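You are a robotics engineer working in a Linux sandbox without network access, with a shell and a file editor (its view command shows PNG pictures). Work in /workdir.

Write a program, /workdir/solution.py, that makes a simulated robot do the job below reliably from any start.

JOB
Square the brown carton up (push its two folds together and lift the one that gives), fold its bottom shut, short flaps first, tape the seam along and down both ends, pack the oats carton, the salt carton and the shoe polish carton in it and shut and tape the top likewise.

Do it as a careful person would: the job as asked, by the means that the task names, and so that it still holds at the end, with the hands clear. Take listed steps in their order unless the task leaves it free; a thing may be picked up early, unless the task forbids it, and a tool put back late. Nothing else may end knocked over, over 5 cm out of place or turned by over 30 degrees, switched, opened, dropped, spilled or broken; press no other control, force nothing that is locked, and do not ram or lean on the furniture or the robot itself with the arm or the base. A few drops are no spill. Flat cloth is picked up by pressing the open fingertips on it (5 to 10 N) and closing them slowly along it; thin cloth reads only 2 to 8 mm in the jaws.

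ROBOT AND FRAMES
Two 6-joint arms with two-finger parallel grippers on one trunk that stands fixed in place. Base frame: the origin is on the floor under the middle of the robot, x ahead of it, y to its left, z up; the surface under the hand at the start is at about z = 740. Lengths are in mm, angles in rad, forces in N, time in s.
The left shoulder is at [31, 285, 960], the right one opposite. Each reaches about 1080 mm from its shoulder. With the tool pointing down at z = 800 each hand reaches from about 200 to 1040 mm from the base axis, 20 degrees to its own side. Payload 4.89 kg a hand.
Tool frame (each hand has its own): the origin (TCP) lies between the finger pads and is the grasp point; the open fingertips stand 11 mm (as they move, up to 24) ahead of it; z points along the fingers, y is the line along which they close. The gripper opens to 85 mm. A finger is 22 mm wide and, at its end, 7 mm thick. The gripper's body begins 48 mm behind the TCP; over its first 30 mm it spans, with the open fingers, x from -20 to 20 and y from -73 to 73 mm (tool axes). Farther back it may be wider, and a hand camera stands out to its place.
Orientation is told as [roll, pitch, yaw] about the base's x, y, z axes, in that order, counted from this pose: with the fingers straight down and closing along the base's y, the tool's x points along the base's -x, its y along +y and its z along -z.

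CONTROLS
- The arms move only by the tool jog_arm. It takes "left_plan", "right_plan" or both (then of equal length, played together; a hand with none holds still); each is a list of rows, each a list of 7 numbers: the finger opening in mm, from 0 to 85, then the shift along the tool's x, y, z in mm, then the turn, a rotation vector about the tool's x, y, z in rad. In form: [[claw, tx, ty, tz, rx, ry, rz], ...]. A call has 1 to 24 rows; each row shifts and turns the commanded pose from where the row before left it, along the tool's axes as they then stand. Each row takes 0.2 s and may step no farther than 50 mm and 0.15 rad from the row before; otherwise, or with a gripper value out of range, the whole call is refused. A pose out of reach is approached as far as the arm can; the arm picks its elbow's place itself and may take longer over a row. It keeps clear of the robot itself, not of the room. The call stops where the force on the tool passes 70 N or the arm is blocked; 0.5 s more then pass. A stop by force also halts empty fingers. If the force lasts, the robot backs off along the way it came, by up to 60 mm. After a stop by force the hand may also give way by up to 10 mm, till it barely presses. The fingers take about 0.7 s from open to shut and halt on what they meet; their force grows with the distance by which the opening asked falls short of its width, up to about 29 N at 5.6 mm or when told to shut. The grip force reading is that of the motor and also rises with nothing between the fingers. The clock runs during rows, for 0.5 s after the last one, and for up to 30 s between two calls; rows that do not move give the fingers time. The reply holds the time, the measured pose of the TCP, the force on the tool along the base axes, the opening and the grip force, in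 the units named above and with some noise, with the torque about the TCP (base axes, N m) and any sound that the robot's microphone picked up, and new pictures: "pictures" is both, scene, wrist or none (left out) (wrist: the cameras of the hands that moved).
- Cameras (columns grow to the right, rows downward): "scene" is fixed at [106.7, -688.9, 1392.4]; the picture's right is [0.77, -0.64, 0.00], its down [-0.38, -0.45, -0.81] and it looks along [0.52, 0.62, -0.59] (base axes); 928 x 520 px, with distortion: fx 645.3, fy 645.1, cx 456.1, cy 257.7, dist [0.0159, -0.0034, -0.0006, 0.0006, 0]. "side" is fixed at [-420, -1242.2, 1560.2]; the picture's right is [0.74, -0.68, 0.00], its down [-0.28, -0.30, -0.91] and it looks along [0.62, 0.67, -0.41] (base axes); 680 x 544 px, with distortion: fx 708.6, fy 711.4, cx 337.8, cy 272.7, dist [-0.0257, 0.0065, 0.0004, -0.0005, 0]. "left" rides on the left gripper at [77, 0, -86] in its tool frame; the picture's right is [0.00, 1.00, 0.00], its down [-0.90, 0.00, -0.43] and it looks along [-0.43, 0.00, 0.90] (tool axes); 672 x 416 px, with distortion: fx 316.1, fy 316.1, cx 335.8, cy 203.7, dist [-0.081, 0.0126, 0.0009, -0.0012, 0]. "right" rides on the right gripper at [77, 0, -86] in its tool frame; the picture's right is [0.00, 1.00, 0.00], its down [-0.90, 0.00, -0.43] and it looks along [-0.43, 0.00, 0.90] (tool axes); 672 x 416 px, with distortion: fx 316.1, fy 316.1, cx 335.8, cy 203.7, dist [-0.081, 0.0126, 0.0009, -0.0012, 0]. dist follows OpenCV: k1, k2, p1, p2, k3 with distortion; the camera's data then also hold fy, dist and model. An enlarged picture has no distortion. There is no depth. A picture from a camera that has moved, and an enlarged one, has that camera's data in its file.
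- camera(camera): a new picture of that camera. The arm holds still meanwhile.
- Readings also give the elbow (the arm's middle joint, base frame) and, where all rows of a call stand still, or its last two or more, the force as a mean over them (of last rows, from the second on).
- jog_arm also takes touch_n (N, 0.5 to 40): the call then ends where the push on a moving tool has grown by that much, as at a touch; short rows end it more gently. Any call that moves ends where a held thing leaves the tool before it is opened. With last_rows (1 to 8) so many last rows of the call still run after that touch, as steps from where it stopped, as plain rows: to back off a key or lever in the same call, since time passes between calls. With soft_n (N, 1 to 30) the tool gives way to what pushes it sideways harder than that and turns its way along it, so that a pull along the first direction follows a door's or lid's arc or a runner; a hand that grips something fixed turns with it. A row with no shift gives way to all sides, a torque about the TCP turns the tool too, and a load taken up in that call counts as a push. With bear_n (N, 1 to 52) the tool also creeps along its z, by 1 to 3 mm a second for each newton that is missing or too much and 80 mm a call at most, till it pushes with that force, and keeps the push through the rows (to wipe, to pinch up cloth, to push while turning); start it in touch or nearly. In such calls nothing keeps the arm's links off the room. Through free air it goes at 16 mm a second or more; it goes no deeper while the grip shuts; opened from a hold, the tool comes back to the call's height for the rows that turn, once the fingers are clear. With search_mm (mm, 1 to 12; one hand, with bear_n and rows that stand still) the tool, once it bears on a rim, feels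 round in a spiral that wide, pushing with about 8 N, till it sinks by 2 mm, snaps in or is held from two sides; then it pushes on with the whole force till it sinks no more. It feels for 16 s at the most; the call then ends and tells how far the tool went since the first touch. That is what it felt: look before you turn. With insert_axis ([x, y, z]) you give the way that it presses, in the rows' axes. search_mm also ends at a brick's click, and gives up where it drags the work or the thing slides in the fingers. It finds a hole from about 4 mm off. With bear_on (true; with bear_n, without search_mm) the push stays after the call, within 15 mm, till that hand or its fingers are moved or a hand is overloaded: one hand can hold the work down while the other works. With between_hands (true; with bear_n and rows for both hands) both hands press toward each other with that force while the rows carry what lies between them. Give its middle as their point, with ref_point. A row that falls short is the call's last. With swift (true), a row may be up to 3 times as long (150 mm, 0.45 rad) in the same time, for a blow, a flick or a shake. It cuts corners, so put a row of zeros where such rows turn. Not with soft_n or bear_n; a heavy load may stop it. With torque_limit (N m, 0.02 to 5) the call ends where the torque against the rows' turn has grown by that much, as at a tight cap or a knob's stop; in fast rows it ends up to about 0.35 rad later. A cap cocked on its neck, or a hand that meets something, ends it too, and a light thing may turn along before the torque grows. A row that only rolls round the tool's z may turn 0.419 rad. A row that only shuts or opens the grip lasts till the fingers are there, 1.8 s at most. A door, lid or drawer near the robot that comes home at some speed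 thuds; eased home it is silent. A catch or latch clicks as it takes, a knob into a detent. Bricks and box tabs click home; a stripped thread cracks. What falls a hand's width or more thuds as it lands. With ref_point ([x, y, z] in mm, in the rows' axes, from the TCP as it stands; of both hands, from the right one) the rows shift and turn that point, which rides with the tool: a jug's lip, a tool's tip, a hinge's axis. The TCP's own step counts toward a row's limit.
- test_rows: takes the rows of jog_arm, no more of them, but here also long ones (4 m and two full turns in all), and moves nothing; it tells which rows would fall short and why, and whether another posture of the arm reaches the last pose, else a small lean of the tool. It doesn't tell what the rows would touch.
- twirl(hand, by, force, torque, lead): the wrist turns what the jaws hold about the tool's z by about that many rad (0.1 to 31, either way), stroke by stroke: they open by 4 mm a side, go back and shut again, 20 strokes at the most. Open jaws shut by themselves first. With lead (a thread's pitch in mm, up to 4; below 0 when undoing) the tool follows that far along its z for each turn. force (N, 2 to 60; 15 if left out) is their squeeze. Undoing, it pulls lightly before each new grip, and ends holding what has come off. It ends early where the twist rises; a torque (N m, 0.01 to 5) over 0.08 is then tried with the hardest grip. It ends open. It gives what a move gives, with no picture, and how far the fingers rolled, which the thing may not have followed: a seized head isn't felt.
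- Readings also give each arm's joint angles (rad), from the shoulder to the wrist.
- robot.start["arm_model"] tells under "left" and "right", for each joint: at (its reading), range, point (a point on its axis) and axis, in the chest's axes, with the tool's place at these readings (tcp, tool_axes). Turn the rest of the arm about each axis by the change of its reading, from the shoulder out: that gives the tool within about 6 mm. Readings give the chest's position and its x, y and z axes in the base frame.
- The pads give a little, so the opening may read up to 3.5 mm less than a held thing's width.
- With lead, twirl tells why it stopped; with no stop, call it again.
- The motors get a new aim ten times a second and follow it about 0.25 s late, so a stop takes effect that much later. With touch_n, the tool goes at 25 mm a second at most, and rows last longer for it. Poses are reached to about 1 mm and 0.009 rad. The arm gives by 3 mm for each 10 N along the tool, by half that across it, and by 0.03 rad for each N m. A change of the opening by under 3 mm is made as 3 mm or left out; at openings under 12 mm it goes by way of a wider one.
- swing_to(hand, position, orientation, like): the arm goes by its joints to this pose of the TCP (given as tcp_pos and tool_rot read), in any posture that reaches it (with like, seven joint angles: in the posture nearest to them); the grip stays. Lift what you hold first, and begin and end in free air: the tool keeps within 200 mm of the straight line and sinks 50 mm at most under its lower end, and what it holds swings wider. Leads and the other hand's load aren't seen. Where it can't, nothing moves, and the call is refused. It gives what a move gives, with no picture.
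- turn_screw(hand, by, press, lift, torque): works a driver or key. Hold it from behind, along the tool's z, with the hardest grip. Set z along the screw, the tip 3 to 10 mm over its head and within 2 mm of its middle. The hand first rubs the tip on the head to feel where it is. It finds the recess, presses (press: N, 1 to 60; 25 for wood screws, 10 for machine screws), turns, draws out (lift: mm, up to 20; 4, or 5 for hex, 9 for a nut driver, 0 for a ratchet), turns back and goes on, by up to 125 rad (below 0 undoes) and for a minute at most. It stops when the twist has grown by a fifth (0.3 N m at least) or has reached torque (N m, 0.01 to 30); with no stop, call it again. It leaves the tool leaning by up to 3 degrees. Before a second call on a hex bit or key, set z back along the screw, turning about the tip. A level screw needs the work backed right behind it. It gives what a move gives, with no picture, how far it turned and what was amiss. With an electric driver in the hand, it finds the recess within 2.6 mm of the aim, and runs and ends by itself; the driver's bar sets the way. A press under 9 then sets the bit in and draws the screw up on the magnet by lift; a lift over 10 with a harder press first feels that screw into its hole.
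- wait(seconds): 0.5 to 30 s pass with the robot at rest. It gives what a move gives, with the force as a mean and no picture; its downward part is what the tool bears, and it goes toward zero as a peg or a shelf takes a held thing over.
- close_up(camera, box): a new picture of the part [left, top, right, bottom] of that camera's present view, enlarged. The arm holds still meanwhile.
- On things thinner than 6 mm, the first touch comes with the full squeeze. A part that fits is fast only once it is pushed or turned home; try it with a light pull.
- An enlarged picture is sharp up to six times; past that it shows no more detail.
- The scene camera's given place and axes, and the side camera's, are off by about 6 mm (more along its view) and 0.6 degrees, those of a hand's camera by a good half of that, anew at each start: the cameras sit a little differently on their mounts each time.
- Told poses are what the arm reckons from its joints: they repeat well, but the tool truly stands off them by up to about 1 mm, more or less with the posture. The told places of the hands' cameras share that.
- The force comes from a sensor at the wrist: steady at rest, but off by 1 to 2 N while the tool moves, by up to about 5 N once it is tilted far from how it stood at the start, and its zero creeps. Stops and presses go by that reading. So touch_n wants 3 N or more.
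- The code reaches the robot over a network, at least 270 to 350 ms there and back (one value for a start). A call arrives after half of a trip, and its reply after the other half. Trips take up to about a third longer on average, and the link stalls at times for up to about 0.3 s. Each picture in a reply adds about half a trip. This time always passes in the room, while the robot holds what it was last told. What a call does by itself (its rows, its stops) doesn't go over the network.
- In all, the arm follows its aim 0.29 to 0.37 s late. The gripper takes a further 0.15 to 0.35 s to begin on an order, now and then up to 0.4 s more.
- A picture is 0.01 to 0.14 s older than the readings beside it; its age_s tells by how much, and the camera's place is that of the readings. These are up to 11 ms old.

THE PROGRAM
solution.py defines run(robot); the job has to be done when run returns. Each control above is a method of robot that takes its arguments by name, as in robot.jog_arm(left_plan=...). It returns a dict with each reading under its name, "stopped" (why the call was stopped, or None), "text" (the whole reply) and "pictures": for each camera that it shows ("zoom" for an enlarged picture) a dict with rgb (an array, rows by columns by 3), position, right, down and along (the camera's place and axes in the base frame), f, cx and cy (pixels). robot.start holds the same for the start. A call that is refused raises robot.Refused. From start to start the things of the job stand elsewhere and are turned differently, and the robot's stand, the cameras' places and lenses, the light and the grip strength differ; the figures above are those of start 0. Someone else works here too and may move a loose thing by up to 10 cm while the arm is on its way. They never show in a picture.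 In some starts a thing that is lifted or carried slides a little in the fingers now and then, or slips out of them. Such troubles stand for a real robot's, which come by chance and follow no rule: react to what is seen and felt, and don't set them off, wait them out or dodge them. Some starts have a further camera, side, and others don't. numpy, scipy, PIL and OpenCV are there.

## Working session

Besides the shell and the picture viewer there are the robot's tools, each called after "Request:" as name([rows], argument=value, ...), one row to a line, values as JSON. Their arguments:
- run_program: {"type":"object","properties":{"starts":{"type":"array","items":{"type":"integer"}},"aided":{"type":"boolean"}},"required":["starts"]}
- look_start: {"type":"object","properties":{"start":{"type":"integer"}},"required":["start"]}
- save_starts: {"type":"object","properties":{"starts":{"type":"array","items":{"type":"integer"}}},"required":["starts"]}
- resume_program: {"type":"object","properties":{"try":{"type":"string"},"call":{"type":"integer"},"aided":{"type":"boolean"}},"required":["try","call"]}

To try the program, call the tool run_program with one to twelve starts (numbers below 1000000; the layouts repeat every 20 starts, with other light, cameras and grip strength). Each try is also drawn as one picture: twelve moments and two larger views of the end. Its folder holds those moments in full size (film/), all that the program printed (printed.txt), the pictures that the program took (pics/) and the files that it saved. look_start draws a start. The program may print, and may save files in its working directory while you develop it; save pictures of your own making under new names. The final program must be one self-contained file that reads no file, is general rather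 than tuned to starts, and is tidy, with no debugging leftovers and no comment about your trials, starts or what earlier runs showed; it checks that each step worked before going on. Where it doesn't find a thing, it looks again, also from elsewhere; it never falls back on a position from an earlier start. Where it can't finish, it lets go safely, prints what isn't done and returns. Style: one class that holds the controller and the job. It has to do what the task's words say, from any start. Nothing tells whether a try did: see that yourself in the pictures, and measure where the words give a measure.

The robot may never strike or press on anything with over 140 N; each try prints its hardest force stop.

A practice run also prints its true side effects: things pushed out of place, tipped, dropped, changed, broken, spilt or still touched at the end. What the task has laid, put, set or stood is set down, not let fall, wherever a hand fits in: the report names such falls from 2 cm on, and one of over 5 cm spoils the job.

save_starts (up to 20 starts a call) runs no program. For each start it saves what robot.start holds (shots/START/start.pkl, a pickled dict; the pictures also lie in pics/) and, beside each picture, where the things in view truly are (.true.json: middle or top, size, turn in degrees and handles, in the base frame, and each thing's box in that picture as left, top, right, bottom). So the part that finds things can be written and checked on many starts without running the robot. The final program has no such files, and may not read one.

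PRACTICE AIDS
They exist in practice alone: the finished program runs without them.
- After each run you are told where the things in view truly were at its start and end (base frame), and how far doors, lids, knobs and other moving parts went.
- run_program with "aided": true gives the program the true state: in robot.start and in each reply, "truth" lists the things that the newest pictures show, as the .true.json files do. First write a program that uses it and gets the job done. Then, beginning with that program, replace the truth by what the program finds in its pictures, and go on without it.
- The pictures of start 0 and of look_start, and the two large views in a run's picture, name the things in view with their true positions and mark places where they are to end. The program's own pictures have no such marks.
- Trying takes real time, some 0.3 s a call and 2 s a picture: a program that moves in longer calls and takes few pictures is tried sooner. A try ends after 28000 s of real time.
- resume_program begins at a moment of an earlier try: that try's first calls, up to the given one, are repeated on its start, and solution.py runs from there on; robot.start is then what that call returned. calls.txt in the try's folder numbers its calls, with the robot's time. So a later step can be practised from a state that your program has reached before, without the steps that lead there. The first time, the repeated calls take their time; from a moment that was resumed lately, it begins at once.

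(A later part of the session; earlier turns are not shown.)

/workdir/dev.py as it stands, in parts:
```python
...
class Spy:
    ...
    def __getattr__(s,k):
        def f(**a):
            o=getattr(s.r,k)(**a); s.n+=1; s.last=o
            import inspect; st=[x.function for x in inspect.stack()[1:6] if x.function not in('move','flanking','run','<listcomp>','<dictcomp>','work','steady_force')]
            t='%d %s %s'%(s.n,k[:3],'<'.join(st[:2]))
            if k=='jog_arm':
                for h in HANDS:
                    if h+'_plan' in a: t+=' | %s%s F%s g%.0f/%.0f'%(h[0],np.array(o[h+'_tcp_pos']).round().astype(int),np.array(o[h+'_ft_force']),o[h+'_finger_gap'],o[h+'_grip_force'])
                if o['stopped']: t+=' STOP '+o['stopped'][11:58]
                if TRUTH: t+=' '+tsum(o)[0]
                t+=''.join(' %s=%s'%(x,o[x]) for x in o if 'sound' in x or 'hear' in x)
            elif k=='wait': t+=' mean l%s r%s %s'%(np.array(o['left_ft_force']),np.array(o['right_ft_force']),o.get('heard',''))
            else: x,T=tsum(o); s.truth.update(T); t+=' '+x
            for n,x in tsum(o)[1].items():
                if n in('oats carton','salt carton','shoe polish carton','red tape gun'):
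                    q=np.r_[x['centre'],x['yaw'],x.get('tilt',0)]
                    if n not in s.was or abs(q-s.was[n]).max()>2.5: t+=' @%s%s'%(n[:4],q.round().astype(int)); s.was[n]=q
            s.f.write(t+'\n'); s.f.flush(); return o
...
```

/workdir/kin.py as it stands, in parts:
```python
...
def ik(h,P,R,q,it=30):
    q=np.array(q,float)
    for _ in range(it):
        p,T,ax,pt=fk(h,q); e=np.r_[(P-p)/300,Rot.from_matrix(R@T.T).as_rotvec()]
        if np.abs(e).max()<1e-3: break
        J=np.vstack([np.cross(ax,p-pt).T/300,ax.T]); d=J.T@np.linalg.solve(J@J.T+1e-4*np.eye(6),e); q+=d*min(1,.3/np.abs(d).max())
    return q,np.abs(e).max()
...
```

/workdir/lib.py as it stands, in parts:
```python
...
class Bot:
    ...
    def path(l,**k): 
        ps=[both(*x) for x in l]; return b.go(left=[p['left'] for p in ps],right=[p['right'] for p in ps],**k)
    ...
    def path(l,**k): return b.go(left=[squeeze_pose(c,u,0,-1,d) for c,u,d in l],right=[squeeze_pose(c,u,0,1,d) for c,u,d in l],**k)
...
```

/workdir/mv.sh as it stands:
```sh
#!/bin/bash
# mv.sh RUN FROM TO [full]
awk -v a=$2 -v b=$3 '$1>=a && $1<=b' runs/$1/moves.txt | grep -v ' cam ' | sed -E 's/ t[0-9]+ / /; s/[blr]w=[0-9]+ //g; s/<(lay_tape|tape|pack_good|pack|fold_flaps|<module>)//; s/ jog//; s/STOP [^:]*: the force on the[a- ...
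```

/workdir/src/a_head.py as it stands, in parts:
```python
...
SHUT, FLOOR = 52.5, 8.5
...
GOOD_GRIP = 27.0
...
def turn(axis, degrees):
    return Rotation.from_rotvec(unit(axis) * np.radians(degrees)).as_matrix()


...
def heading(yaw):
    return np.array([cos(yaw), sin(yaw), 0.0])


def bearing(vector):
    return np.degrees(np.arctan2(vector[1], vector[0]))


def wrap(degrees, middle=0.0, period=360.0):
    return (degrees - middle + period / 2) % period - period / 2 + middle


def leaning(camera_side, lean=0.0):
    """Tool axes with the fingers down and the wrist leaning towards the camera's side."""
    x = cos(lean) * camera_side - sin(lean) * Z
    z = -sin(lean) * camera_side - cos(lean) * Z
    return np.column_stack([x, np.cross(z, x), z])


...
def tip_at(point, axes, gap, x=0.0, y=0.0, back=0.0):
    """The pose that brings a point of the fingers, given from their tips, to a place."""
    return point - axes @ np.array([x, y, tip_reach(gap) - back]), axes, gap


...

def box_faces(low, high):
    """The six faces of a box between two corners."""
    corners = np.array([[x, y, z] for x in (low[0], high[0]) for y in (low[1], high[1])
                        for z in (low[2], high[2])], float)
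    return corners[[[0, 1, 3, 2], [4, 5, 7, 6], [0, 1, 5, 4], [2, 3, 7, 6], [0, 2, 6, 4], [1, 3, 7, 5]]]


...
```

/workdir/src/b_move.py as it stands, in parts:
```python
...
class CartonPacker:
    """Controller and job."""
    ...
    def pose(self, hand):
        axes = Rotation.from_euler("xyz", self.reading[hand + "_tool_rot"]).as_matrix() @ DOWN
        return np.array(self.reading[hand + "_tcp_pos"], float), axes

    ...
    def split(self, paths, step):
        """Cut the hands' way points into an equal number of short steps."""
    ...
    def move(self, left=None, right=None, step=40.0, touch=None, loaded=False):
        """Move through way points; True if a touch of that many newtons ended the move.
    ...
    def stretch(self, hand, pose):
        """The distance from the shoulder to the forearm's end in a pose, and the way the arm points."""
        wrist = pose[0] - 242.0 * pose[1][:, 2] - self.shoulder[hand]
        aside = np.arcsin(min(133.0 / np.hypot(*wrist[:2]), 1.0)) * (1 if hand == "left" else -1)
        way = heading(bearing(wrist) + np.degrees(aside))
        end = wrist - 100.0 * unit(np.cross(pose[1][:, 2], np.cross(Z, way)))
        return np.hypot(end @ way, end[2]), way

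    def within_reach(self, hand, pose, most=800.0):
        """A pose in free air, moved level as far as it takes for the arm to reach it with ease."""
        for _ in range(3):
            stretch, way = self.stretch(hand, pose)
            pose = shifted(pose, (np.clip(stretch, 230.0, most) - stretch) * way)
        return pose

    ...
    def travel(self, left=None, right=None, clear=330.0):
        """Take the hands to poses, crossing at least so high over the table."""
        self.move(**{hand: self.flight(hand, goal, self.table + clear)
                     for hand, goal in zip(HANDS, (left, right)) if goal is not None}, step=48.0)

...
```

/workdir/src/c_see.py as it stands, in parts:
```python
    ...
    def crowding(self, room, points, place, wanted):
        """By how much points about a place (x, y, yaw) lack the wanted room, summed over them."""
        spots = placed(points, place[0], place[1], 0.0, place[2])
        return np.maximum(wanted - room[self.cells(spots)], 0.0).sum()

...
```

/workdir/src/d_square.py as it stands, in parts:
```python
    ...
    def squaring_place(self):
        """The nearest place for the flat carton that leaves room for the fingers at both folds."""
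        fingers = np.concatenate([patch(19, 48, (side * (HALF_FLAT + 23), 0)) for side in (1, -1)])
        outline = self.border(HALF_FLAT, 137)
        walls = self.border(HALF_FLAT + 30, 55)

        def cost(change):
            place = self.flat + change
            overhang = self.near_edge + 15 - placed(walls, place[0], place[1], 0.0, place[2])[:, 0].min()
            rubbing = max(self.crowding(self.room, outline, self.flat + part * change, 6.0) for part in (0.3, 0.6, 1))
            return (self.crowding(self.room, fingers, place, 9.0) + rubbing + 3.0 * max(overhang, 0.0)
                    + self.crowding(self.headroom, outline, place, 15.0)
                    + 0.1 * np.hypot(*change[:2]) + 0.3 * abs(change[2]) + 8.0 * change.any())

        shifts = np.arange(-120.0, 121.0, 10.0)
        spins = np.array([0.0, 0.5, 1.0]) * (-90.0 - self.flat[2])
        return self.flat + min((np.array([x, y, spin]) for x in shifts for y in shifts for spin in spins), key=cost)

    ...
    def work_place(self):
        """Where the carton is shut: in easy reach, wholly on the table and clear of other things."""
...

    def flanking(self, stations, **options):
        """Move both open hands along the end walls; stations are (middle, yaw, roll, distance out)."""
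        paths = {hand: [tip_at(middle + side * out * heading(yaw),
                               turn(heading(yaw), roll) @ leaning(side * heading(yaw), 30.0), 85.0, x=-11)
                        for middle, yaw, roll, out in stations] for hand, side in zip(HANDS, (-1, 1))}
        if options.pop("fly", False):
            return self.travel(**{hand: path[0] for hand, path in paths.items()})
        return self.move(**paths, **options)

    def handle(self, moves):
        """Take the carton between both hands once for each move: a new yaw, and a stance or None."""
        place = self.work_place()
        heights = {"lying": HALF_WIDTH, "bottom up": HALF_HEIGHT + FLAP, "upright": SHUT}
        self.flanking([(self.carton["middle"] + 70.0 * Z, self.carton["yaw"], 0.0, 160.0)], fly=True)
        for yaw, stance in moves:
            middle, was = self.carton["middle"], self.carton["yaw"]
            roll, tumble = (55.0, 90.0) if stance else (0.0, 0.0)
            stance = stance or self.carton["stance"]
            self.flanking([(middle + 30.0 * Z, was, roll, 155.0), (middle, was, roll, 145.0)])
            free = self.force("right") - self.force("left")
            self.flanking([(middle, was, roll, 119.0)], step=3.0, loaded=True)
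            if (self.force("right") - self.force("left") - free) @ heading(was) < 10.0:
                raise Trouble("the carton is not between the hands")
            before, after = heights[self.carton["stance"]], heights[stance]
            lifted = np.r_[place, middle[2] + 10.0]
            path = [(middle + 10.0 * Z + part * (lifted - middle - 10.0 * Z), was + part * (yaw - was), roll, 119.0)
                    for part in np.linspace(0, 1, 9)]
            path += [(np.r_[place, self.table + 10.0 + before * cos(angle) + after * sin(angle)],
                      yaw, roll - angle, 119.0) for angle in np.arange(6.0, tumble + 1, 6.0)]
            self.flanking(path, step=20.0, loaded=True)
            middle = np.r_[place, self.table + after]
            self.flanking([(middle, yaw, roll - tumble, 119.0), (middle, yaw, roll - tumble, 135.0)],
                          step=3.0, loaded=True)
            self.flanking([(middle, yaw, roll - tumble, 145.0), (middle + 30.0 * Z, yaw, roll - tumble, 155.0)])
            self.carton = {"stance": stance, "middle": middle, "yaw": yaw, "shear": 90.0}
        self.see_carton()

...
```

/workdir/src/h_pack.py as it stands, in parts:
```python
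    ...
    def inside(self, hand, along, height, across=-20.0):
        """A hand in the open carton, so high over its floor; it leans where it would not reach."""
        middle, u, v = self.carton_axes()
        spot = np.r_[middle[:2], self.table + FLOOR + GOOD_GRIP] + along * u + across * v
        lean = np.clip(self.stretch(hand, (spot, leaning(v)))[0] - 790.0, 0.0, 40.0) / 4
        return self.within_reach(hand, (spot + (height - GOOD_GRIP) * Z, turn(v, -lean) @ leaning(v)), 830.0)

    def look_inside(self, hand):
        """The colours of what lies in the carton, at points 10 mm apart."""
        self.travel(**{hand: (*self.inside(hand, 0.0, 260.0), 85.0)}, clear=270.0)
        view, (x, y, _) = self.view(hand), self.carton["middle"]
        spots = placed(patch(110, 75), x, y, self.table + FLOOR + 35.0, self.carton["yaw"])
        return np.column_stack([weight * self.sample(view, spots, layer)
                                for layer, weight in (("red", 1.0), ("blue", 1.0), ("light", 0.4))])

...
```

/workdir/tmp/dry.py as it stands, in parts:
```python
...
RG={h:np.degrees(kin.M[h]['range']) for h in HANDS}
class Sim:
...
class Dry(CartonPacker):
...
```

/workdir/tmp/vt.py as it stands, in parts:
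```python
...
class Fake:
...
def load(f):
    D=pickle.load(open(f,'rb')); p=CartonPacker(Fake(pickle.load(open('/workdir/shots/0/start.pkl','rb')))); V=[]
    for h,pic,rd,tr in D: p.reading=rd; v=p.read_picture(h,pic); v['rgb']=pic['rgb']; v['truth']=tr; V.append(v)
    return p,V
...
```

```bash
cd /workdir; cat runs/050_start139/last.txt | cut -c1-500; cat kin.py | head -60
```

```text
time_s: 80.7
left_tcp_pos: [475.6, -143.9, 860.4]
left_tool_rot: [1.024, -0.289, -1.666]
left_ft_force: [-0.1, 6.7, 4.0]
left_ft_torque: [-0.37, 0.42, -0.79]
left_finger_gap: 85.1
left_grip_force: 0.0
left_joint angles: [0.929, 0.808, 0.0, 1.888, 3.639, 2.133, -0.866]
left_elbow: [239.0, 169.9, 1254.0]
right_tcp_pos: [589.8, -463.1, 862.4]
right_tool_rot: [-0.969, -0.306, 2.332]
right_ft_force: [2.1, -0.6, 1.2]
right_ft_torque: [-0.1, 0.21, 0.23]
right_finger_gap: 85.1
right_grip_force: 0.0
right_joint angles: [-0.763, 0.367, 0.0, 2.255, 2.381, 0.59, -3.061]
right_elbow: [175.0, -520.0, 1356.9]
right hand out of reach, approached as far as the arm can: row 7 (row 7: joint 6 at its end (1 is at the shoulder); short by 3.0 mm and 0.052 rad)
left joints allow a turn about the tool's z of: [2.094, -3.84]
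right joints allow a turn about the tool's z of: [6.109, 0.0]
chest position: [-0.1, -0.1, 960.0]
chest axes: [[1.0, -0.0001, 0.0], [0.0001, 1.0, 0.0], [0.0, 0.0, 1.0]]
import numpy as np, pickle
from lib import *
M=pickle.load(open('/workdir/shots/0/start.pkl','rb'))['arm_model']; CH=A(0,0,960)
def fk(h,q,pts=False):
    m=M[h]; R=np.eye(3); t=np.zeros(3); ax=[]; pt=[]
    for i in range(7):
        a=np.array(m['axis'][i]); p=np.array(m['point'][i]); ax.append(R@a); pt.append(R@p+t+CH)
        Q=Rot.from_rotvec(a*(q[i]-m['at'][i])).as_matrix(); t=R@(p-Q@p)+t; R=R@Q
    P=R@np.array(m['tcp'])+t+CH; T=R@np.array(m['tool_axes']).T
    return (P,T,np.array(ax),np.array(pt))
def ik(h,P,R,q,it=30):
    q=np.array(q,float)
    for _ in range(it):
        p,T,ax,pt=fk(h,q); e=np.r_[(P-p)/300,Rot.from_matrix(R@T.T).as_rotvec()]
        if np.abs(e).max()<1e-3: break
        J=np.vstack([np.cross(ax,p-pt).T/300,ax.T]); d=J.T@np.linalg.solve(J@J.T+1e-4*np.eye(6),e); q+=d*min(1,.3/np.abs(d).max())
    return q,np.abs(e).max()
def follow(h,poses,q=None,show=True):
    q=np.array(M[h]['at']) if q is None else q; P,R=fk(h,q)[:2]; rg=np.array(M[h]['range'])
    for P1,R1 in poses:
        P1=np.array(P1,float); rv=Rot.from_matrix(R1@R.T).as_rotvec(); n=int(max(np.linalg.norm(P1-P)/25,np.linalg.norm(rv)/.07,1)); bad=0; st=0
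        for k in range(1,n+1):
            q0=q; q,e=ik(h,P+(P1-P)*k/n,Rot.from_rotvec(rv*k/n).as_matrix()@R,q); st=max(st,np.abs(q-q0).max())
            bad=max(bad,e>5e-3,2*((q<rg[:,0]-1e-6)|(q>rg[:,1]+1e-6)).any())
        P,R=P1,R1; pt=fk(h,q)[3]
        if show: print(h[0],P.round(),'q',np.degrees(q[[0,1,3,4,5,6]]).round(),'step %.2f'%st,'BAD%d'%bad if bad else '','elbow',pt[3].round(),'w1',pt[4].round(),'w2',pt[5].round(),'w3',pt[6].round())
    return q
def segd(p,q,r,s):
    t=np.linspace(0,1,12)[:,None]; a=p+(q-p)*t; d=s-r; k=np.clip((a-r)@d/max(d@d,1e-9),0,1)[:,None]
    return np.linalg.norm(a-r-k*d,axis=1).min()
def caps(h,q,gun=False):
    P,T,ax,pt=fk(h,q); x,y,z=T.T; wc=pt[6]-100*z; lat=ax[3]*((pt[4]-pt[3])@ax[3]); sh=pt[1]+ax[1]*((pt[3]-pt[1])@ax[1])
    C={'upper':(sh,pt[3],60),'elbow':(pt[3],pt[3]+lat,62),'fore':(pt[3]+lat,pt[4],45),'w12':(pt[4]-(pt[5]-pt[4])*.2,pt[5],48),'w2':(pt[5]+(pt[5]-wc)*.2,wc,48),'w3':(wc-20*z,P-135*z,40),'grip':(P-65*z-50*y,P-65*z+50*y,22),'cam':(P-100*z-35*x,P-105*z+80*x,20),'tip':(P-50*z,P+10*z,15)}
    if gun:
        xg=(x+z)/2**.5; yg=-y; C['handle']=(P-90*xg,P+30*xg,18); C['roll']=(P+89*xg+26*yg,P+90*xg+26*yg,58)
    return C
def gap(a,b): return min((segd(*a[i][:2],*b[j][:2])-a[i][2]-b[j][2],i,j) for i in a for j in b)
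def track(h,poses,q):
    P,R=fk(h,q)[:2]; out=[]
    for p in poses:
        P1,R1=np.array(p[0],float),p[1]; rv=Rot.from_matrix(R1@R.T).as_rotvec(); n=int(max(np.linalg.norm(P1-P)/60,np.linalg.norm(rv)/.2,1))
        for k in range(1,n+1): q,e=ik(h,P+(P1-P)*k/n,Rot.from_rotvec(rv*k/n).as_matrix()@R,q); out.append((q,e))
        P,R=P1,R1
    return out
```

```bash
cd /workdir/tmp; cat > x.py <<'E'
from dry import *
import pickle
r=Sim(); p=r.p=Dry(r); p.__dict__.update({k:v for k,v in pickle.load(open('../runs/049_start135/state164.pkl','rb')).items() if k in('carton','table','shoulder')})
np.set_printoptions(precision=1,suppress=True,linewidth=200)
print(p.shoulder,p.carton)
q=np.radians([-20,40,0,60,100,90,100])
for al in (-38,0,38):
  for h in (27,110,200,245,260):
    P=p.inside('left',al,h); q,e=kin.ik('left',*P,q,200); print(al,h,P[0],'lean %.1f'%np.degrees(np.arccos(-P[1][2,2])),'%.0f'%p.stretch('left',P)[0],np.degrees(q),'%.4f'%e)
print(RG['left'])
E
python x.py; grep -n "reach\|short" ../runs/049_start135/*.txt | head
```

```text
{'left': array([ 60.1, 420.2, 960. ]), 'right': array([  60.1, -419.8,  960. ])} {'stance': 'upright', 'middle': array([ 635.6, -257.8,  793.1]), 'yaw': np.float64(-44.40136312377926), 'shear': np.float64(89.30641554802835), 'flaps': array([ 1.1,  0. ,  1.9, -0.3])}
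-38 27 [ 594.5 -245.5  776.1] lean 0.0 746 [ 42.2  62.3   0.   48.5 110.8  90.  267.8] 0.0004
-38 110 [ 594.5 -245.5  859.1] lean 0.0 757 [ 42.2  57.9   0.   44.6 102.5  90.  267.8] 0.0002
-38 200 [ 594.5 -245.5  949.1] lean 0.0 778 [ 42.2  55.6   0.   35.7  91.3  90.  267.8] 0.0005
-38 245 [ 594.5 -245.5  994.1] lean 0.0 793 [ 42.2  56.1   0.   28.1  84.3  90.  267.8] 0.0001
-38 260 [ 594.5 -245.5 1009.1] lean 0.0 798 [ 42.2  56.7   0.   24.8  81.5  90.  267.8] 0.0000
0 27 [ 621.6 -272.1  776.1] lean 0.0 784 [ 42.3  69.9   0.   33.1 103.   90.  267.9] 0.0000
0 110 [ 621.6 -272.1  859.1] lean 0.0 794 [ 42.3  66.5   0.   27.5  94.1  90.  267.9] 0.0005
0 200 [ 621.6 -272.1  949.1] lean 0.0 815 [ 42.3  69.1   0.    9.1  78.3  90.  267.9] 0.0003
0 245 [ 621.6 -272.1  994.1] lean 0.0 829 [ 42.3  66.2   0.    9.1  75.3  90.  267.9] 0.0310
0 260 [ 618.5 -269.3 1009.1] lean 0.0 830 [ 42.3  65.1   0.    9.1  74.2  90.  267.9] 0.0335
38 27 [ 648.8 -298.7  776.1] lean 7.9 788 [ 42.3  72.1   0.   30.9 110.9  89.7 267.9] 0.0008
38 110 [ 648.8 -298.7  859.1] lean 7.9 797 [ 42.3  68.6   0.   25.8 102.3  89.7 267.9] 0.0005
38 200 [ 648.8 -298.7  949.1] lean 7.9 816 [ 42.3  71.2   0.    7.3  86.4  89.7 267.9] 0.0005
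38 245 [ 648.8 -298.7  994.1] lean 7.9 829 [ 42.3  68.2   0.    7.3  83.4  89.7 267.9] 0.0338
38 260 [ 645.8 -296.  1009.1] lean 7.9 830 [ 42.3  67.2   0.    7.3  82.4  89.7 267.9] 0.0360
[[-170.  170.]
 [ -95.  112.]
 [   0.    0.]
 [   2.  164.]
 [ -66.  273.]
 [-170.  170.]
 [-175.  175.]]
../runs/049_start135/moves.txt:43:41 jog travel<crease_short_flaps | l[ 515 -148 1009] F[-0.6  0.6  0. ] g0/29 | r[ 750 -373 1009] F[-0.3  0.   0.2] g0/27 c[ 629.5 -261.5  876. ] y-44.0 t90 bw=91 lw=89 rw=89 
../runs/049_start135/moves.txt:44:42 jog crease_short_flaps<fold_flaps | l[ 581 -212  943] F[ 0.7 -0.8  5.9] g0/26 | r[ 684 -309  944] F[-1.7  1.4  5.7] g0/26 c[ 631. -262.  876.] y-44.0 t90 bw=91 lb=97 lw=89 rb=97 rw=89 
../runs/049_start135/moves.txt:45:43 jog crease_short_flaps<fold_flaps | l[ 561 -192  998] F[0.  0.8 0.3] g0/29 | r[ 704 -329  999] F[-0.5  0.1 -0.3] g0/27 c[ 631. -262.  876.] y-44.0 t90 bw=91 lb=50 lw=89 rb=49 rw=89 
../runs/049_start135/printed.txt:1:9; 26; 40; 63; 140; 164; [187 pack_good<pack: a pose is out of reach] FAILED ['pack', 'pack_good', 'move']
```

```bash
cd /workdir; python - <<'E'
s=open('src/h_pack.py').read()
old=s[s.index("        spot = np.r_[middle[:2], self.table + FLOOR + GOOD_GRIP]"):s.index("    def look_inside")]
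new='''        spot = np.r_[middle[:2], self.table + FLOOR + height] + along * u + across * v
        lean = np.clip(self.stretch(hand, (spot, leaning(v)))[0] - 795.0, 0.0, 80.0) / 4
        return self.within_reach(hand, (spot, turn(v, -lean) @ leaning(v)), 812.0)

'''
open('src/h_pack.py','w').write(s.replace(old,new))

s=open('src/b_move.py').read()
s=s.replace('''    def within_reach(self''','''    def twist(self, hand, pose):
        """The angle of the arm's last joint in a pose."""
        link = np.cross(pose[1][:, 2], np.cross(Z, self.stretch(hand, pose)[1]))
        return bearing(-link @ pose[1])

    def within_reach(self''')
open('src/b_move.py','w').write(s)
s=open('dev.py').read()
s=s.replace("""                if o['stopped']: t+=""","""                if 'out of reach' in o['text']: t+=' REACH '+o['text'].split('as the arm can:')[1].split('\\n')[0]; print('[%d reach %s]'%(s.n,st[0]),end=' ')
                if o['stopped']: t+=""")
open('dev.py','w').write(s)
E
cd tmp; cat > x.py <<'E'
from dry import *
r=Sim(); p=r.p=Dry(r)
np.set_printoptions(precision=1,suppress=True,linewidth=200)
for m,yaw in (((535,-303),-70.4),((500,-360),-90),((650,-360),-90),((750,-100),-60),((620,-230),-45)):
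  for roll in (0,55,-35):
    P=tip_at(np.r_[m,858]+155*heading(yaw),turn(heading(yaw),roll)@leaning(heading(yaw),30.),85.,x=-11)
    q,e=kin.ik('right',*P[:2],np.array([-0.763, 0.367, 0.0, 2.255, 2.381, 0.59, -3.061]) if roll>0 else np.array([-.4,.4,0,1.8,1.6,1.2,-2.3]),200); print(m,yaw,roll,np.degrees(q),'%.1f'%p.twist('right',P))
E
python x.py
```

```text
(535, -303) -70.4 0 [ -28.4   24.2    0.   103.1  104.1   70.4 -142. ] 141.9
(535, -303) -70.4 55 [ -44.7   22.2    0.   129.6  135.9   31.1 -179.2] 179.0
(535, -303) -70.4 -35 [ -20.6   39.2    0.    79.3   73.8   86.5 -122. ] 122.0
(500, -360) -90 0 [ -43.3   13.3    0.   119.5  111.2   68.7 -137.4] 137.3
(500, -360) -90 55 [ -63.3   13.1    0.   147.2  145.8   30.9 -177.5] 177.1
(500, -360) -90 -35 [ -35.1   28.7    0.    97.4   81.7   82.9 -118.3] 118.2
(650, -360) -90 0 [ -33.6   29.1    0.    96.9  108.3   65.4 -127.5] 127.3
(650, -360) -90 55 [ -45.4   32.     0.   127.9  175.9   31.1 -142.2] 141.9
(650, -360) -90 -35 [ -28.3   45.7    0.    67.8   69.9   78.2 -113.3] 113.3
(750, -100) -60 0 [  -4.5   56.     0.    48.2   86.1   65.7 -128.5] 128.4
(750, -100) -60 55 [ -12.9   48.6    0.    90.2  158.7   31.9 -137.6] 137.4
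(750, -100) -60 -35 [  -0.4   88.6    0.   -16.5   29.1   79.4 -114.8] 114.8
(620, -230) -45 0 [ -11.2   44.9    0.    67.1   86.4   73.9 -149.9] 149.9
(620, -230) -45 55 [ -24.    39.1    0.    94.6  110.6   32.7 -187.6] -172.6
(620, -230) -45 -35 [  -4.3   64.4    0.    31.6   51.3   92.9 -128.4] 128.4
```

```bash
cd /workdir; python - <<'E'
s=open('src/a_head.py').read()
s=s.replace('''def box_faces(low''','''def flank(middle, yaw, roll, out, side):
    """Open fingers by one end wall of the carton, rolled about its length."""
    u = heading(yaw)
    return tip_at(middle + side * out * u, turn(u, roll) @ leaning(side * u, 30.0), 85.0, x=-11)


def box_faces(low''')
open('src/a_head.py','w').write(s)
s=open('src/d_square.py').read()
old=s[s.index("    def flanking(self"):s.index("    def handle(self")]
new='''    def flanking(self, stations, **options):
        """Move both hands along the end walls; stations are (middle, yaw, roll, distance out)."""
        self.move(*([flank(*station, side) for station in stations] for side in (-1, 1)), **options)

'''
s=s.replace(old,new)
s=s.replace('''        self.flanking([(self.carton["middle"] + 70.0 * Z, self.carton["yaw"], 0.0, 160.0)], fly=True)
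''','''        self.travel(*(flank(self.carton["middle"] + 70.0 * Z, self.carton["yaw"], 0.0, 160.0, side) for side in (-1, 1)))
''')
s=s.replace('''            return (self.crowding(self.room, fingers, place, 9.0) + rubbing + 3.0 * max(overhang, 0.0)
                    + self.crowding(self.headroom, outline, place, 15.0)
''','''            twist = self.twist("right", flank(np.r_[place[:2], self.table], place[2], 55.0, 200.0, 1))
            return (self.crowding(self.room, fingers, place, 9.0) + rubbing + 3.0 * max(overhang, 0.0)
                    + self.crowding(self.headroom, outline, place, 15.0) + 8.0 * max(wrap(twist, 90.0) - 166.0, 0.0)
''')
s=s.replace('''"""The nearest place for the flat carton that leaves room for the fingers at both folds."""''','''"""The nearest place for the flat carton with room for the fingers at both folds and for the wrist to turn."""''')
s=s.replace("spins = np.array([0.0, 0.5, 1.0]) * (-90.0 - self.flat[2])","spins = np.array([0.0, 0.5, 1.0]) * (-90.0 - self.flat[2])")
open('src/d_square.py','w').write(s)
E
./mv.sh 049_start134 27 29; for r in runs/04[679]_start1*; do python - $r <<'E'
import sys,pickle,glob; sys.path[:0]=['/workdir/tmp']
from vt import *
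r=sys.argv[1]; p=CartonPacker(Fake(pickle.load(open('/workdir/shots/0/start.pkl','rb')))); p.__dict__.update(pickle.load(open(r+'/state9.pkl','rb')))
t0=time.time(); g=p.squaring_place(); t0=time.time()-t0
tw=lambda pl:wrap(p.twist("right", flank(np.r_[pl[:2], 740], pl[2], 55.0, 200.0, 1)),90)
print(int(r[-3:])%20,p.flat.round(),'%.0f'%tw(p.flat),(g-p.flat).round(),'%.0f'%tw(g),'wp',p.work_place(),'E',p.near_edge,'%.1fs'%t0)
E
done | sort -n -u
```

```text
27 travel<handle | l[694 -187 901] F[1.4 -0.5 0.2] g85/0 | r[699 -535 902] F[-0.5 0.3 -0.4] g85/0 c[695.5 -360. 826.5] y-90.0 
28 handle<stand_bottom_up | l[692 -202 831] F[3.7 1.1 1.2] g85/0 | r[697 -521 830] F[-0.7 2. 0.6] g85/0 c[695.5 -360. 826.5] y-90.0 
29 handle<stand_bottom_up | l[692 -224 831] F[2.9 15.5 1.2] g86/0 | r[696 -500 831] F[-0.4 -12.4 -0.1] g86/1 c[696. -361. 829.] y-89.0 
0 [ 564. -224.  -83.] 150 [0. 0. 0.] 150 wp [ 540. -250.] E 343.0 1.9s
1 [ 664. -267.  -81.] 145 [-20. -30.  -5.] 146 wp [ 620. -230.] E 493.0 3.3s
2 [ 592. -121. -103.] 99 [0. 0. 0.] 99 wp [ 600. -180.] E 394.0 3.1s
3 [ 573. -237.  -58.] 181 [20. 80.  0.] 165 wp [ 600. -180.] E 391.0 2.9s
4 [ 692. -200.  -92.] 116 [20. 50.  2.] 110 wp [ 600. -180.] E 445.0 2.5s
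5 [ 673. -183. -108.] 96 [0. 0. 0.] 96 wp [ 610. -180.] E 448.0 1.7s
6 [ 646. -317.  -90.] 143 [0. 0. 0.] 143 wp [ 600. -190.] E 445.0 3.2s
7 [ 646. -165.  -90.] 117 [0. 0. 0.] 117 wp [ 600. -180.] E 445.0 2.0s
8 [ 560. -205. -102.] 124 [0. 0. 0.] 124 wp [ 580. -250.] E 388.0 3.9s
9 [ 590. -173.  -88.] 128 [0. 0. 0.] 128 wp [ 600. -180.] E 394.0 3.3s
10 [ 489. -240.  -87.] 169 [10.  0.  0.] 166 wp [ 570. -180.] E 340.0 3.0s
11 [640. -81. -99.] 95 [0. 0. 0.] 95 wp [ 600. -160.] E 397.0 1.2s
12 [ 595. -215.  -90.] 133 [0. 0. 0.] 133 wp [ 600. -180.] E 394.0 1.8s
13 [ 681. -200. -101.] 107 [  0. -20.   0.] 109 wp [ 650. -180.] E 493.0 2.6s
14 [ 697. -315.  -90.] 135 [0. 0. 0.] 135 wp [ 620. -250.] E 496.0 1.1s
15 [ 705. -324. -102.] 119 [0. 0. 0.] 119 wp [ 630. -260.] E 499.0 2.0s
16 [ 596. -165.  -90.] 123 [  0. -20.   0.] 127 wp [ 600. -180.] E 394.0 1.2s
17 [ 597. -214.  -90.] 132 [-40. -30.   0.] 147 wp [ 600. -180.] E 394.0 1.2s
18 [ 782. -119.  -95.] 99 [10. 50.  0.] 95 wp [ 650. -180.] E 496.0 3.3s
19 [ 520. -260.  -71.] 179 [ 30. -10. -10.] 165 wp [ 550. -190.] E 343.0 1.6s
```

```bash
cd /workdir; cat tmp/moved.py | head -40; grep -n "@salt" runs/047_start130/moves.txt | sed -E 's/ c\[[^]]*\]//; s/ y-[0-9].*=[0-9]+//; s/ F\[[^]]*\]//g' | cut -c1-170
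```

```text
"""list jumps of things while no hand holds/pushes them"""
import re,sys,numpy as np
for r in sys.argv[1:]:
    was={}; o=[]
    for l in open(r+'/moves.txt'):
        w=l.split()
        if w[1]=='see': continue
        it=[(m[1],m[2]) for m in re.finditer(r'@(\w+) ?\[([^]]*)\]',l)]+[('c',m[1]) for m in re.finditer(r' c\[([^]]*)\]',l)]
        for n,q in it:
            q=np.array(q.split(),float)
            if n in was and np.linalg.norm(q[:2]-was[n][:2])>12:
                busy={'c':('handle','lift_fold','slide_flat'),'red':('swing_gun','lay_tape','roll','press','carry','put_gun'),}.get(n,('pack_good',))
                if not any(b in w[2] for b in busy): o.append('%s %s %s %s->%s'%(w[0],w[2],n,was[n][:4].astype(int),q[:4].astype(int)))
            was[n]=q
    print(r[-3:],'; '.join(o))
1:1 jog travel<look | l[ 620  -23 1200] g85/0 | r[ 620 -323 1194] g85/0 y-87.0 t0  @oats[675 183 760  -1   0] @salt[546  59 758 -14   0] @shoe[420 172 755 -84   0]
11:11 jog lift_fold<square | l[477 -16 768] g60/0 | r[ 500 -466  768] g60/0  @salt[527 106 758 -16   0]
```

```bash
cd /workdir; python tmp/moved.py runs/042_* runs/046_* runs/047_* runs/049_* | sed -E 's/[0-9]+ [a-z_<]+ red [^;]*;?//g' | cut -c1-260; ./mv.sh 047_start130 9 22 | cut -c1-150
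```

```text
105 
107 
108 
109 
110 
111 
113 
114 
120 81 tape<<module> red [ 584 -611  769   11]->[ 548 -601  837  141]; 82 tape<<module> red [ 548 -601  837  141]->[ 599 -558  922  141]; 83 tape<<module> red [ 599 -558  922  141]->[ 749 -456  966  135];   171 travel<set_good_in oats [715  93 760 119]->[ 511 
121 88 tape<<module> red [ 772 -585  769   22]->[ 668 -579  837  130]; 89 tape<<module> red [ 668 -579  837  130]->[ 700 -547  920  140]; 90 tape<<module> red [ 700 -547  920  140]->[ 824 -438  966  134];   180 travel<set_good_in oats [666 -10 760 177]->[ 595 
122 81 tape<<module> red [ 642 -481  769   -4]->[ 578 -524  836   88]; 82 tape<<module> red [ 578 -524  836   88]->[ 622 -504  835 -141]; 83 tape<<module> red [ 622 -504  835 -141]->[ 807 -389  966  130];   122 tape<<module> red [ 645 -482  770   -3]->[ 580 -5
123 88 tape<<module> red [ 668 -507  769    1]->[ 592 -529  838  129]; 89 tape<<module> red [ 592 -529  838  129]->[ 627 -501  916  141]; 90 tape<<module> red [ 627 -501  916  141]->[ 802 -385  964  135];  132 tape<<module> red [ 669 -506  770    2]->[ 594 -53
124 88 tape<<module> red [ 700 -494  769   17]->[ 621 -533  834  135]; 89 tape<<module> red [ 621 -533  834  135]->[ 677 -484  923  121]; 90 tape<<module> red [ 677 -484  923  121]->[ 807 -386  964  130];   186 travel<set_good_in oats [840 231 760 -16]->[ 569 
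125 81 tape<<module> red [ 712 -505  769   10]->[ 622 -531  837  132]; 82 tape<<module> red [ 622 -531  837  132]->[ 680 -485  923  135]; 83 tape<<module> red [ 680 -485  923  135]->[ 811 -390  965  133]; 114 tape<<module> red [ 710 -505  770   14]->[ 627 -532
126 82 tape<<module> red [ 669 -671  769   10]->[ 610 -537  837  110]; 83 tape<<module> red [ 610 -537  837  110]->[ 633 -525  911 -136]; 84 tape<<module> red [ 633 -525  911 -136]->[ 801 -401  964  133]; 115 tape<<module> red [ 668 -675  769   13]->[ 608 -537
127 79 tape<<module> red [ 669 -521  769   10]->[ 622 -529  836  140]; 80 tape<<module> red [ 622 -529  836  140]->[ 697 -466  927  132]; 81 tape<<module> red [ 697 -466  927  132]->[ 804 -385  963  133]; 112 tape<<module> red [ 670 -521  769   13]->[ 622 -528
120 80 tape<<module> red [ 584 -611  769   11]->[ 545 -607  837  141]; 81 tape<<module> red [ 545 -607  837  141]->[ 620 -549  926  135]; 82 tape<<module> red [ 620 -549  926  135]->[ 750 -462  965  135];   175 travel<set_good_in oats [715  93 760 119]->[ 513 
121 87 tape<<module> red [ 772 -585  769   22]->[ 666 -580  837  131]; 88 tape<<module> red [ 666 -580  837  131]->[ 700 -548  918  128]; 89 tape<<module> red [ 700 -548  918  128]->[ 823 -438  965  133];   184 travel<set_good_in oats [666 -10 760 177]->[ 594 
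128 80 tape<<module> red [ 719 -534  769    1]->[ 565 -574  833  113]; 81 tape<<module> red [ 565 -574  833  113]->[ 590 -560  909   56]; 82 tape<<module> red [ 590 -560  909   56]->[ 784 -460  963  128];  
129 80 tape<<module> red [ 724 -485  769   -7]->[ 577 -522  835   76]; 81 tape<<module> red [ 577 -522  835   76]->[ 623 -512  835 -151]; 82 tape<<module> red [ 623 -512  835 -151]->[ 806 -386  964  134];   175 travel<set_good_in oats [748 194 760 175]->[ 581 
130 11 lift_fold<square salt [546  59 758 -14]->[527 106 758 -16]; 78 tape<<module> red [ 624 -565  769   29]->[ 573 -527  835  141]; 79 tape<<module> red [ 573 -527  835  141]->[ 625 -482  921  135]; 80 tape<<module> red [ 625 -482  921  135]->[ 778 -381  964
131 80 tape<<module> red [ 655 -429  769   -3]->[ 578 -500  836   89]; 81 tape<<module> red [ 578 -500  836   89]->[ 621 -480  836 -141]; 82 tape<<module> red [ 621 -480  836 -141]->[ 803 -370  961  133];   176 travel<set_good_in oats [809 238 760 -31]->[ 569 
132 80 tape<<module> red [ 619 -571  769   10]->[ 595 -531  837  133]; 81 tape<<module> red [ 595 -531  837  133]->[ 652 -485  922  133]; 82 tape<<module> red [ 652 -485  922  133]->[ 804 -384  961  133];   174 travel<set_good_in oats [731 108 760  -9]->[ 570 
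133 87 tape<<module> red [ 722 -619  769    7]->[ 661 -529  836  116]; 88 tape<<module> red [ 661 -529  836  116]->[ 681 -513  912   52]; 89 tape<<module> red [ 681 -513  912   52]->[ 861 -384  965  129];   161 tape<<module> red [ 722 -619  769    7]->[ 674 -5
122 80 tape<<module> red [ 642 -481  769   -4]->[ 580 -523  835   88]; 81 tape<<module> red [ 580 -523  835   88]->[ 624 -505  834 -141]; 82 tape<<module> red [ 624 -505  834 -141]->[ 808 -385  963  130];   170 travel<set_good_in oats [ 796  183  760 -124]->[6
126 81 tape<<module> red [ 669 -671  769   10]->[ 609 -542  837  109]; 82 tape<<module> red [ 609 -542  837  109]->[ 633 -528  912 -146]; 83 tape<<module> red [ 633 -528  912 -146]->[ 803 -403  965  132];   174 travel<set_good_in oats [727  35 760 -97]->[ 570 
134 10 travel<lift_fold salt [ 696  -22  758 -160]->[ 676  -27  758 -160]; 11 lift_fold<square salt [ 676  -27  758 -160]->[ 642  -36  758 -160]; 80 tape<<module> red [ 719 -671  769   10]->[ 668 -600  835  125]; 81 tape<<module> red [ 668 -600  835  125]->[ 7
135 80 tape<<module> red [ 800 -632  769    6]->[ 667 -612  838  115]; 81 tape<<module> red [ 667 -612  838  115]->[ 687 -596  914   58]; 82 tape<<module> red [ 687 -596  914   58]->[ 841 -469  967  130];   175 travel<set_good_in oats [786  69 760  71]->[ 651 
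136 85 tape<<module> red [ 619 -521  769   10]->[ 604 -525  827  147]; 86 tape<<module> red [ 604 -525  827  147]->[ 683 -457  916  113]; 87 tape<<module> red [ 683 -457  916  113]->[ 813 -369  957  125];   183 travel<set_good_in oats [726 234 760  36]->[600 -
137 85 tape<<module> red [ 619 -571  769   10]->[ 603 -527  836  133]; 86 tape<<module> red [ 603 -527  836  133]->[ 657 -482  922  121]; 87 tape<<module> red [ 657 -482  922  121]->[ 809 -382  965  131];   178 travel<set_good_in oats [748 124 760 119]->[ 569 
138 88 tape<<module> red [ 745 -438  769   30]->[ 655 -513  837  134]; 89 tape<<module> red [ 655 -513  837  134]->[ 691 -484  919  138]; 90 tape<<module> red [ 691 -484  919  138]->[ 858 -387  966  133];   187 travel<set_good_in oats [750 269 760 102]->[ 619 
139 
10 travel<lift_fold | l[477 -16 829] F[-0.1 0.3 0.4] g60/0 | r[500 -466 829] F[-0.3 0.2 0.7] g60/0 c[490. -240. 747.] y-87.0 @red [624 -565 769 29 0]
11 lift_fold<square | l[477 -16 768] F[-0.3 0. 0.6] g60/0 | r[500 -466 768] F[-0.3 -0.1 0.4] g60/0 c[490. -240. 747.] y-87.0 @salt[527 106 758 -16 0]
12 feel_down<lift_fold | l[477 -16 759] F[0. 0. 0.1] g60/0 TOUCH [490. -240. 747.] y-87.0 
13 feel_down<lift_fold | r[501 -466 759] F[-0.2 -0.8 0.9] g60/0 TOUCH [490. -240. 747.] y-87.0 
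14 lift_fold<square | l[477 -16 762] F[-0.1 -0.1 0.1] g60/0 | r[501 -467 761] F[0.1 -0.5 -0.3] g60/0 c[490. -240. 747.] y-87.0 
15 lift_fold<square | l[477 -26 762] F[-0.3 1. -0.1] g60/0 | r[500 -457 761] F[0.4 -1.4 0.1] g60/0 TOUCH [490.5 -242. 747. ] y-87.0 
16 lift_fold<square | l[478 -26 762] F[-2.7 24.7 4.6] g60/0 | r[501 -456 762] F[1.6 -26.1 -0.3] g60/0 c[490.5 -241. 747. ] y-87.0 
17 lift_fold<square | l[483 -129 765] F[0.1 0.9 0. ] g60/0 | r[498 -420 923] F[-1.1 -1.5 5.3] g60/1 c[492.5 -279.5 833.5] y-87.0 
18 lift_fold<square | l[483 -126 764] F[0.5 0.9 1.1] g60/0 | r[495 -360 921] F[0.2 0.4 1.3] g60/0 c[490.5 -250.5 833.5] y-87.0 
19 lift_fold<square | l[474 43 999] F[0.5 -0.5 2. ] g60/0 c[489.5 -249.5 826.5] y-87.0 
20 lift_fold<square | r[490 -283 888] F[-0.5 2.1 0.7] g60/0 c[487.5 -210. 809. ] y-87.0 
21 wai lift_fold<square mean l[0.4 -0.6 2.1] r[-0.5 2.1 0.9] 
22 lift_fold<square | r[500 -456 895] F[-0.2 0.8 0.1] g60/0 c[491.5 -285.5 825.5] y-87.0 
```

```bash
cd /workdir; cat tmp/t_drops.py; ./mv.sh 049_start126 276 303 | sed -E 's/c\[[^]]*\] y-[0-9.]+//' | cut -c1-150
```

```text
RESUME='/workdir/runs/042_start108/state63.pkl'; TRUTH=True
def true_gun(p):
    p.view('right'); t=p.robot.truth['red tape gun']; h=np.array(t['handles'][0]); c=np.array(t['centre'])
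    k=0 if t['tilt']<35 else 1 if t['tilt']>145 else 2 if h[2]>766 else 3
    d=c-h; yaw=np.degrees(np.arctan2(d[1],d[0]))+(-10.3,10.3,0,0)[k]
    p.gun=np.r_[h[:2]+114*GUN_RESTS[k][0][0,0]*heading(yaw)[:2],yaw]; return t,k
def drops(p):
    p.gun=np.r_[p.gun[:2]+110*heading(p.gun[2])[:2],p.gun[2]]; p.gun_home=p.gun
    for k in KS:
        p.see_gun()
        if not p.take_gun(): print('not taken'); continue
        w=p.gun_way(p.gun)+[p.roller_at(166,-52,-35)]
        try:
            p.move(right=w[:k],step=30.); print('firm',p.gun_is_firm(),end=' ')
        except Slipped: print('real slip')
        p.held['right']=None; p.grip('right',85); p.robot.wait(seconds=1); p.let_go('right',85)
        for _ in range(3):
            m=np.r_[p.turning_place(),740]
            p.look(right=looking(m+200*heading(-135)+420*Z,m)); p.view('right'); p.look(right=looking(m+200*heading(-45)+420*Z,m))
            t,r=true_gun(p); print(k,p.robot.n,t['centre'],t['yaw'],t['tilt'],t['handles'][0],r,end=' -> ')
            p.see_carton((80,80,45,45),(8,)*4,('left',))
            try: p.lay_gun_straight(r); break
            except Slipped: print('slip'); p.let_go('right',85)
        t,r=true_gun(p); print(p.robot.n,p.gun-p.gun_home,t['tilt'])
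KS=(12,20,22,23,22)
STEPS=[drops]
276 grip<grip_gun | r[622 -700 773] F[0.1 0.2 -0.6] g22/41  
278 tape | r[642 -576 861] F[-1.1 -0.8 -3.8] g22/41  @red [609 -537 839 110 21]
279 tape | r[624 -510 964] F[0.8 0.2 -4.6] g22/41  @red [634 -522 912 -141 84]
280 tape | r[820 -406 936] F[0.8 -2.3 0.2] g22/41  @red [770 -387 839 160 78]
282 put_gun_back | r[737 -499 875] F[-1.6 -0.2 -3.8] g22/41  @red [639 -528 834 -173 19]
283 put_gun_back | r[637 -630 876] F[-0.6 0.1 0. ] g0/33 STOP row 12 (right hand): the held thing left the to  @red [666 -541 769 135 0]
284 leave_flaps | l[556 -141 922] F[0.3 -0.2 -0.2] g85/0 STOP row 4 (left hand): the held thing left the tool  
285 leave_flaps | l[555 10 980] F[0.3 -0.5 0.3] g85/0 | r[637 -631 876] F[-0.5 -0.2 -0.1] g0/33  
286 grip<let_go | r[637 -631 876] F[-0.6 -0.1 0. ] g60/0  
287 let_go<recover_gun | r[636 -631 966] F[-0.6 -0.5 -0.2] g60/0  
288 travel<look | r[546 -584 1049] F[-0.4 0.2 -0.4] g85/0  
290 travel<draw_gun | r[727 -578 831] F[-1.2 0.2 0.3] g55/0  
291 grip_gun<draw_gun | r[726 -577 770] F[-1.2 -0.2 0.3] g55/0  
292 grip<grip_gun | r[726 -577 770] F[-1.2 -0.6 0.4] g22/41  
293 draw_gun<draw_gun | r[569 -579 818] F[-1.4 -0.5 -1.3] g22/41  @red [594 -516 800 53 13]
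294 draw_gun<draw_gun | r[607 -701 773] F[-3.1 0.7 -2.3] g22/41  @red [670 -672 769 10 0]
295 grip<let_go | r[608 -702 774] F[-1.6 0.1 -0.2] g60/0  
296 let_go<recover_gun | r[607 -702 864] F[-0.8 -0.3 -1.2] g60/0  
297 travel<look | r[615 -740 1072] F[-1. 0.3 -0.4] g85/0  
298 travel<look | r[618 -759 1049] F[-0.3 0.1 -0.7] g85/0  
300 travel<look | l[446 -33 1011] F[0.4 -0.5 -0.1] g85/0 | r[720 -362 1041] F[-1. -1. 0.6] g85/0  
303 travel<look | l[444 -30 1158] F[-0.4 -0.5 0. ] g85/0  
```

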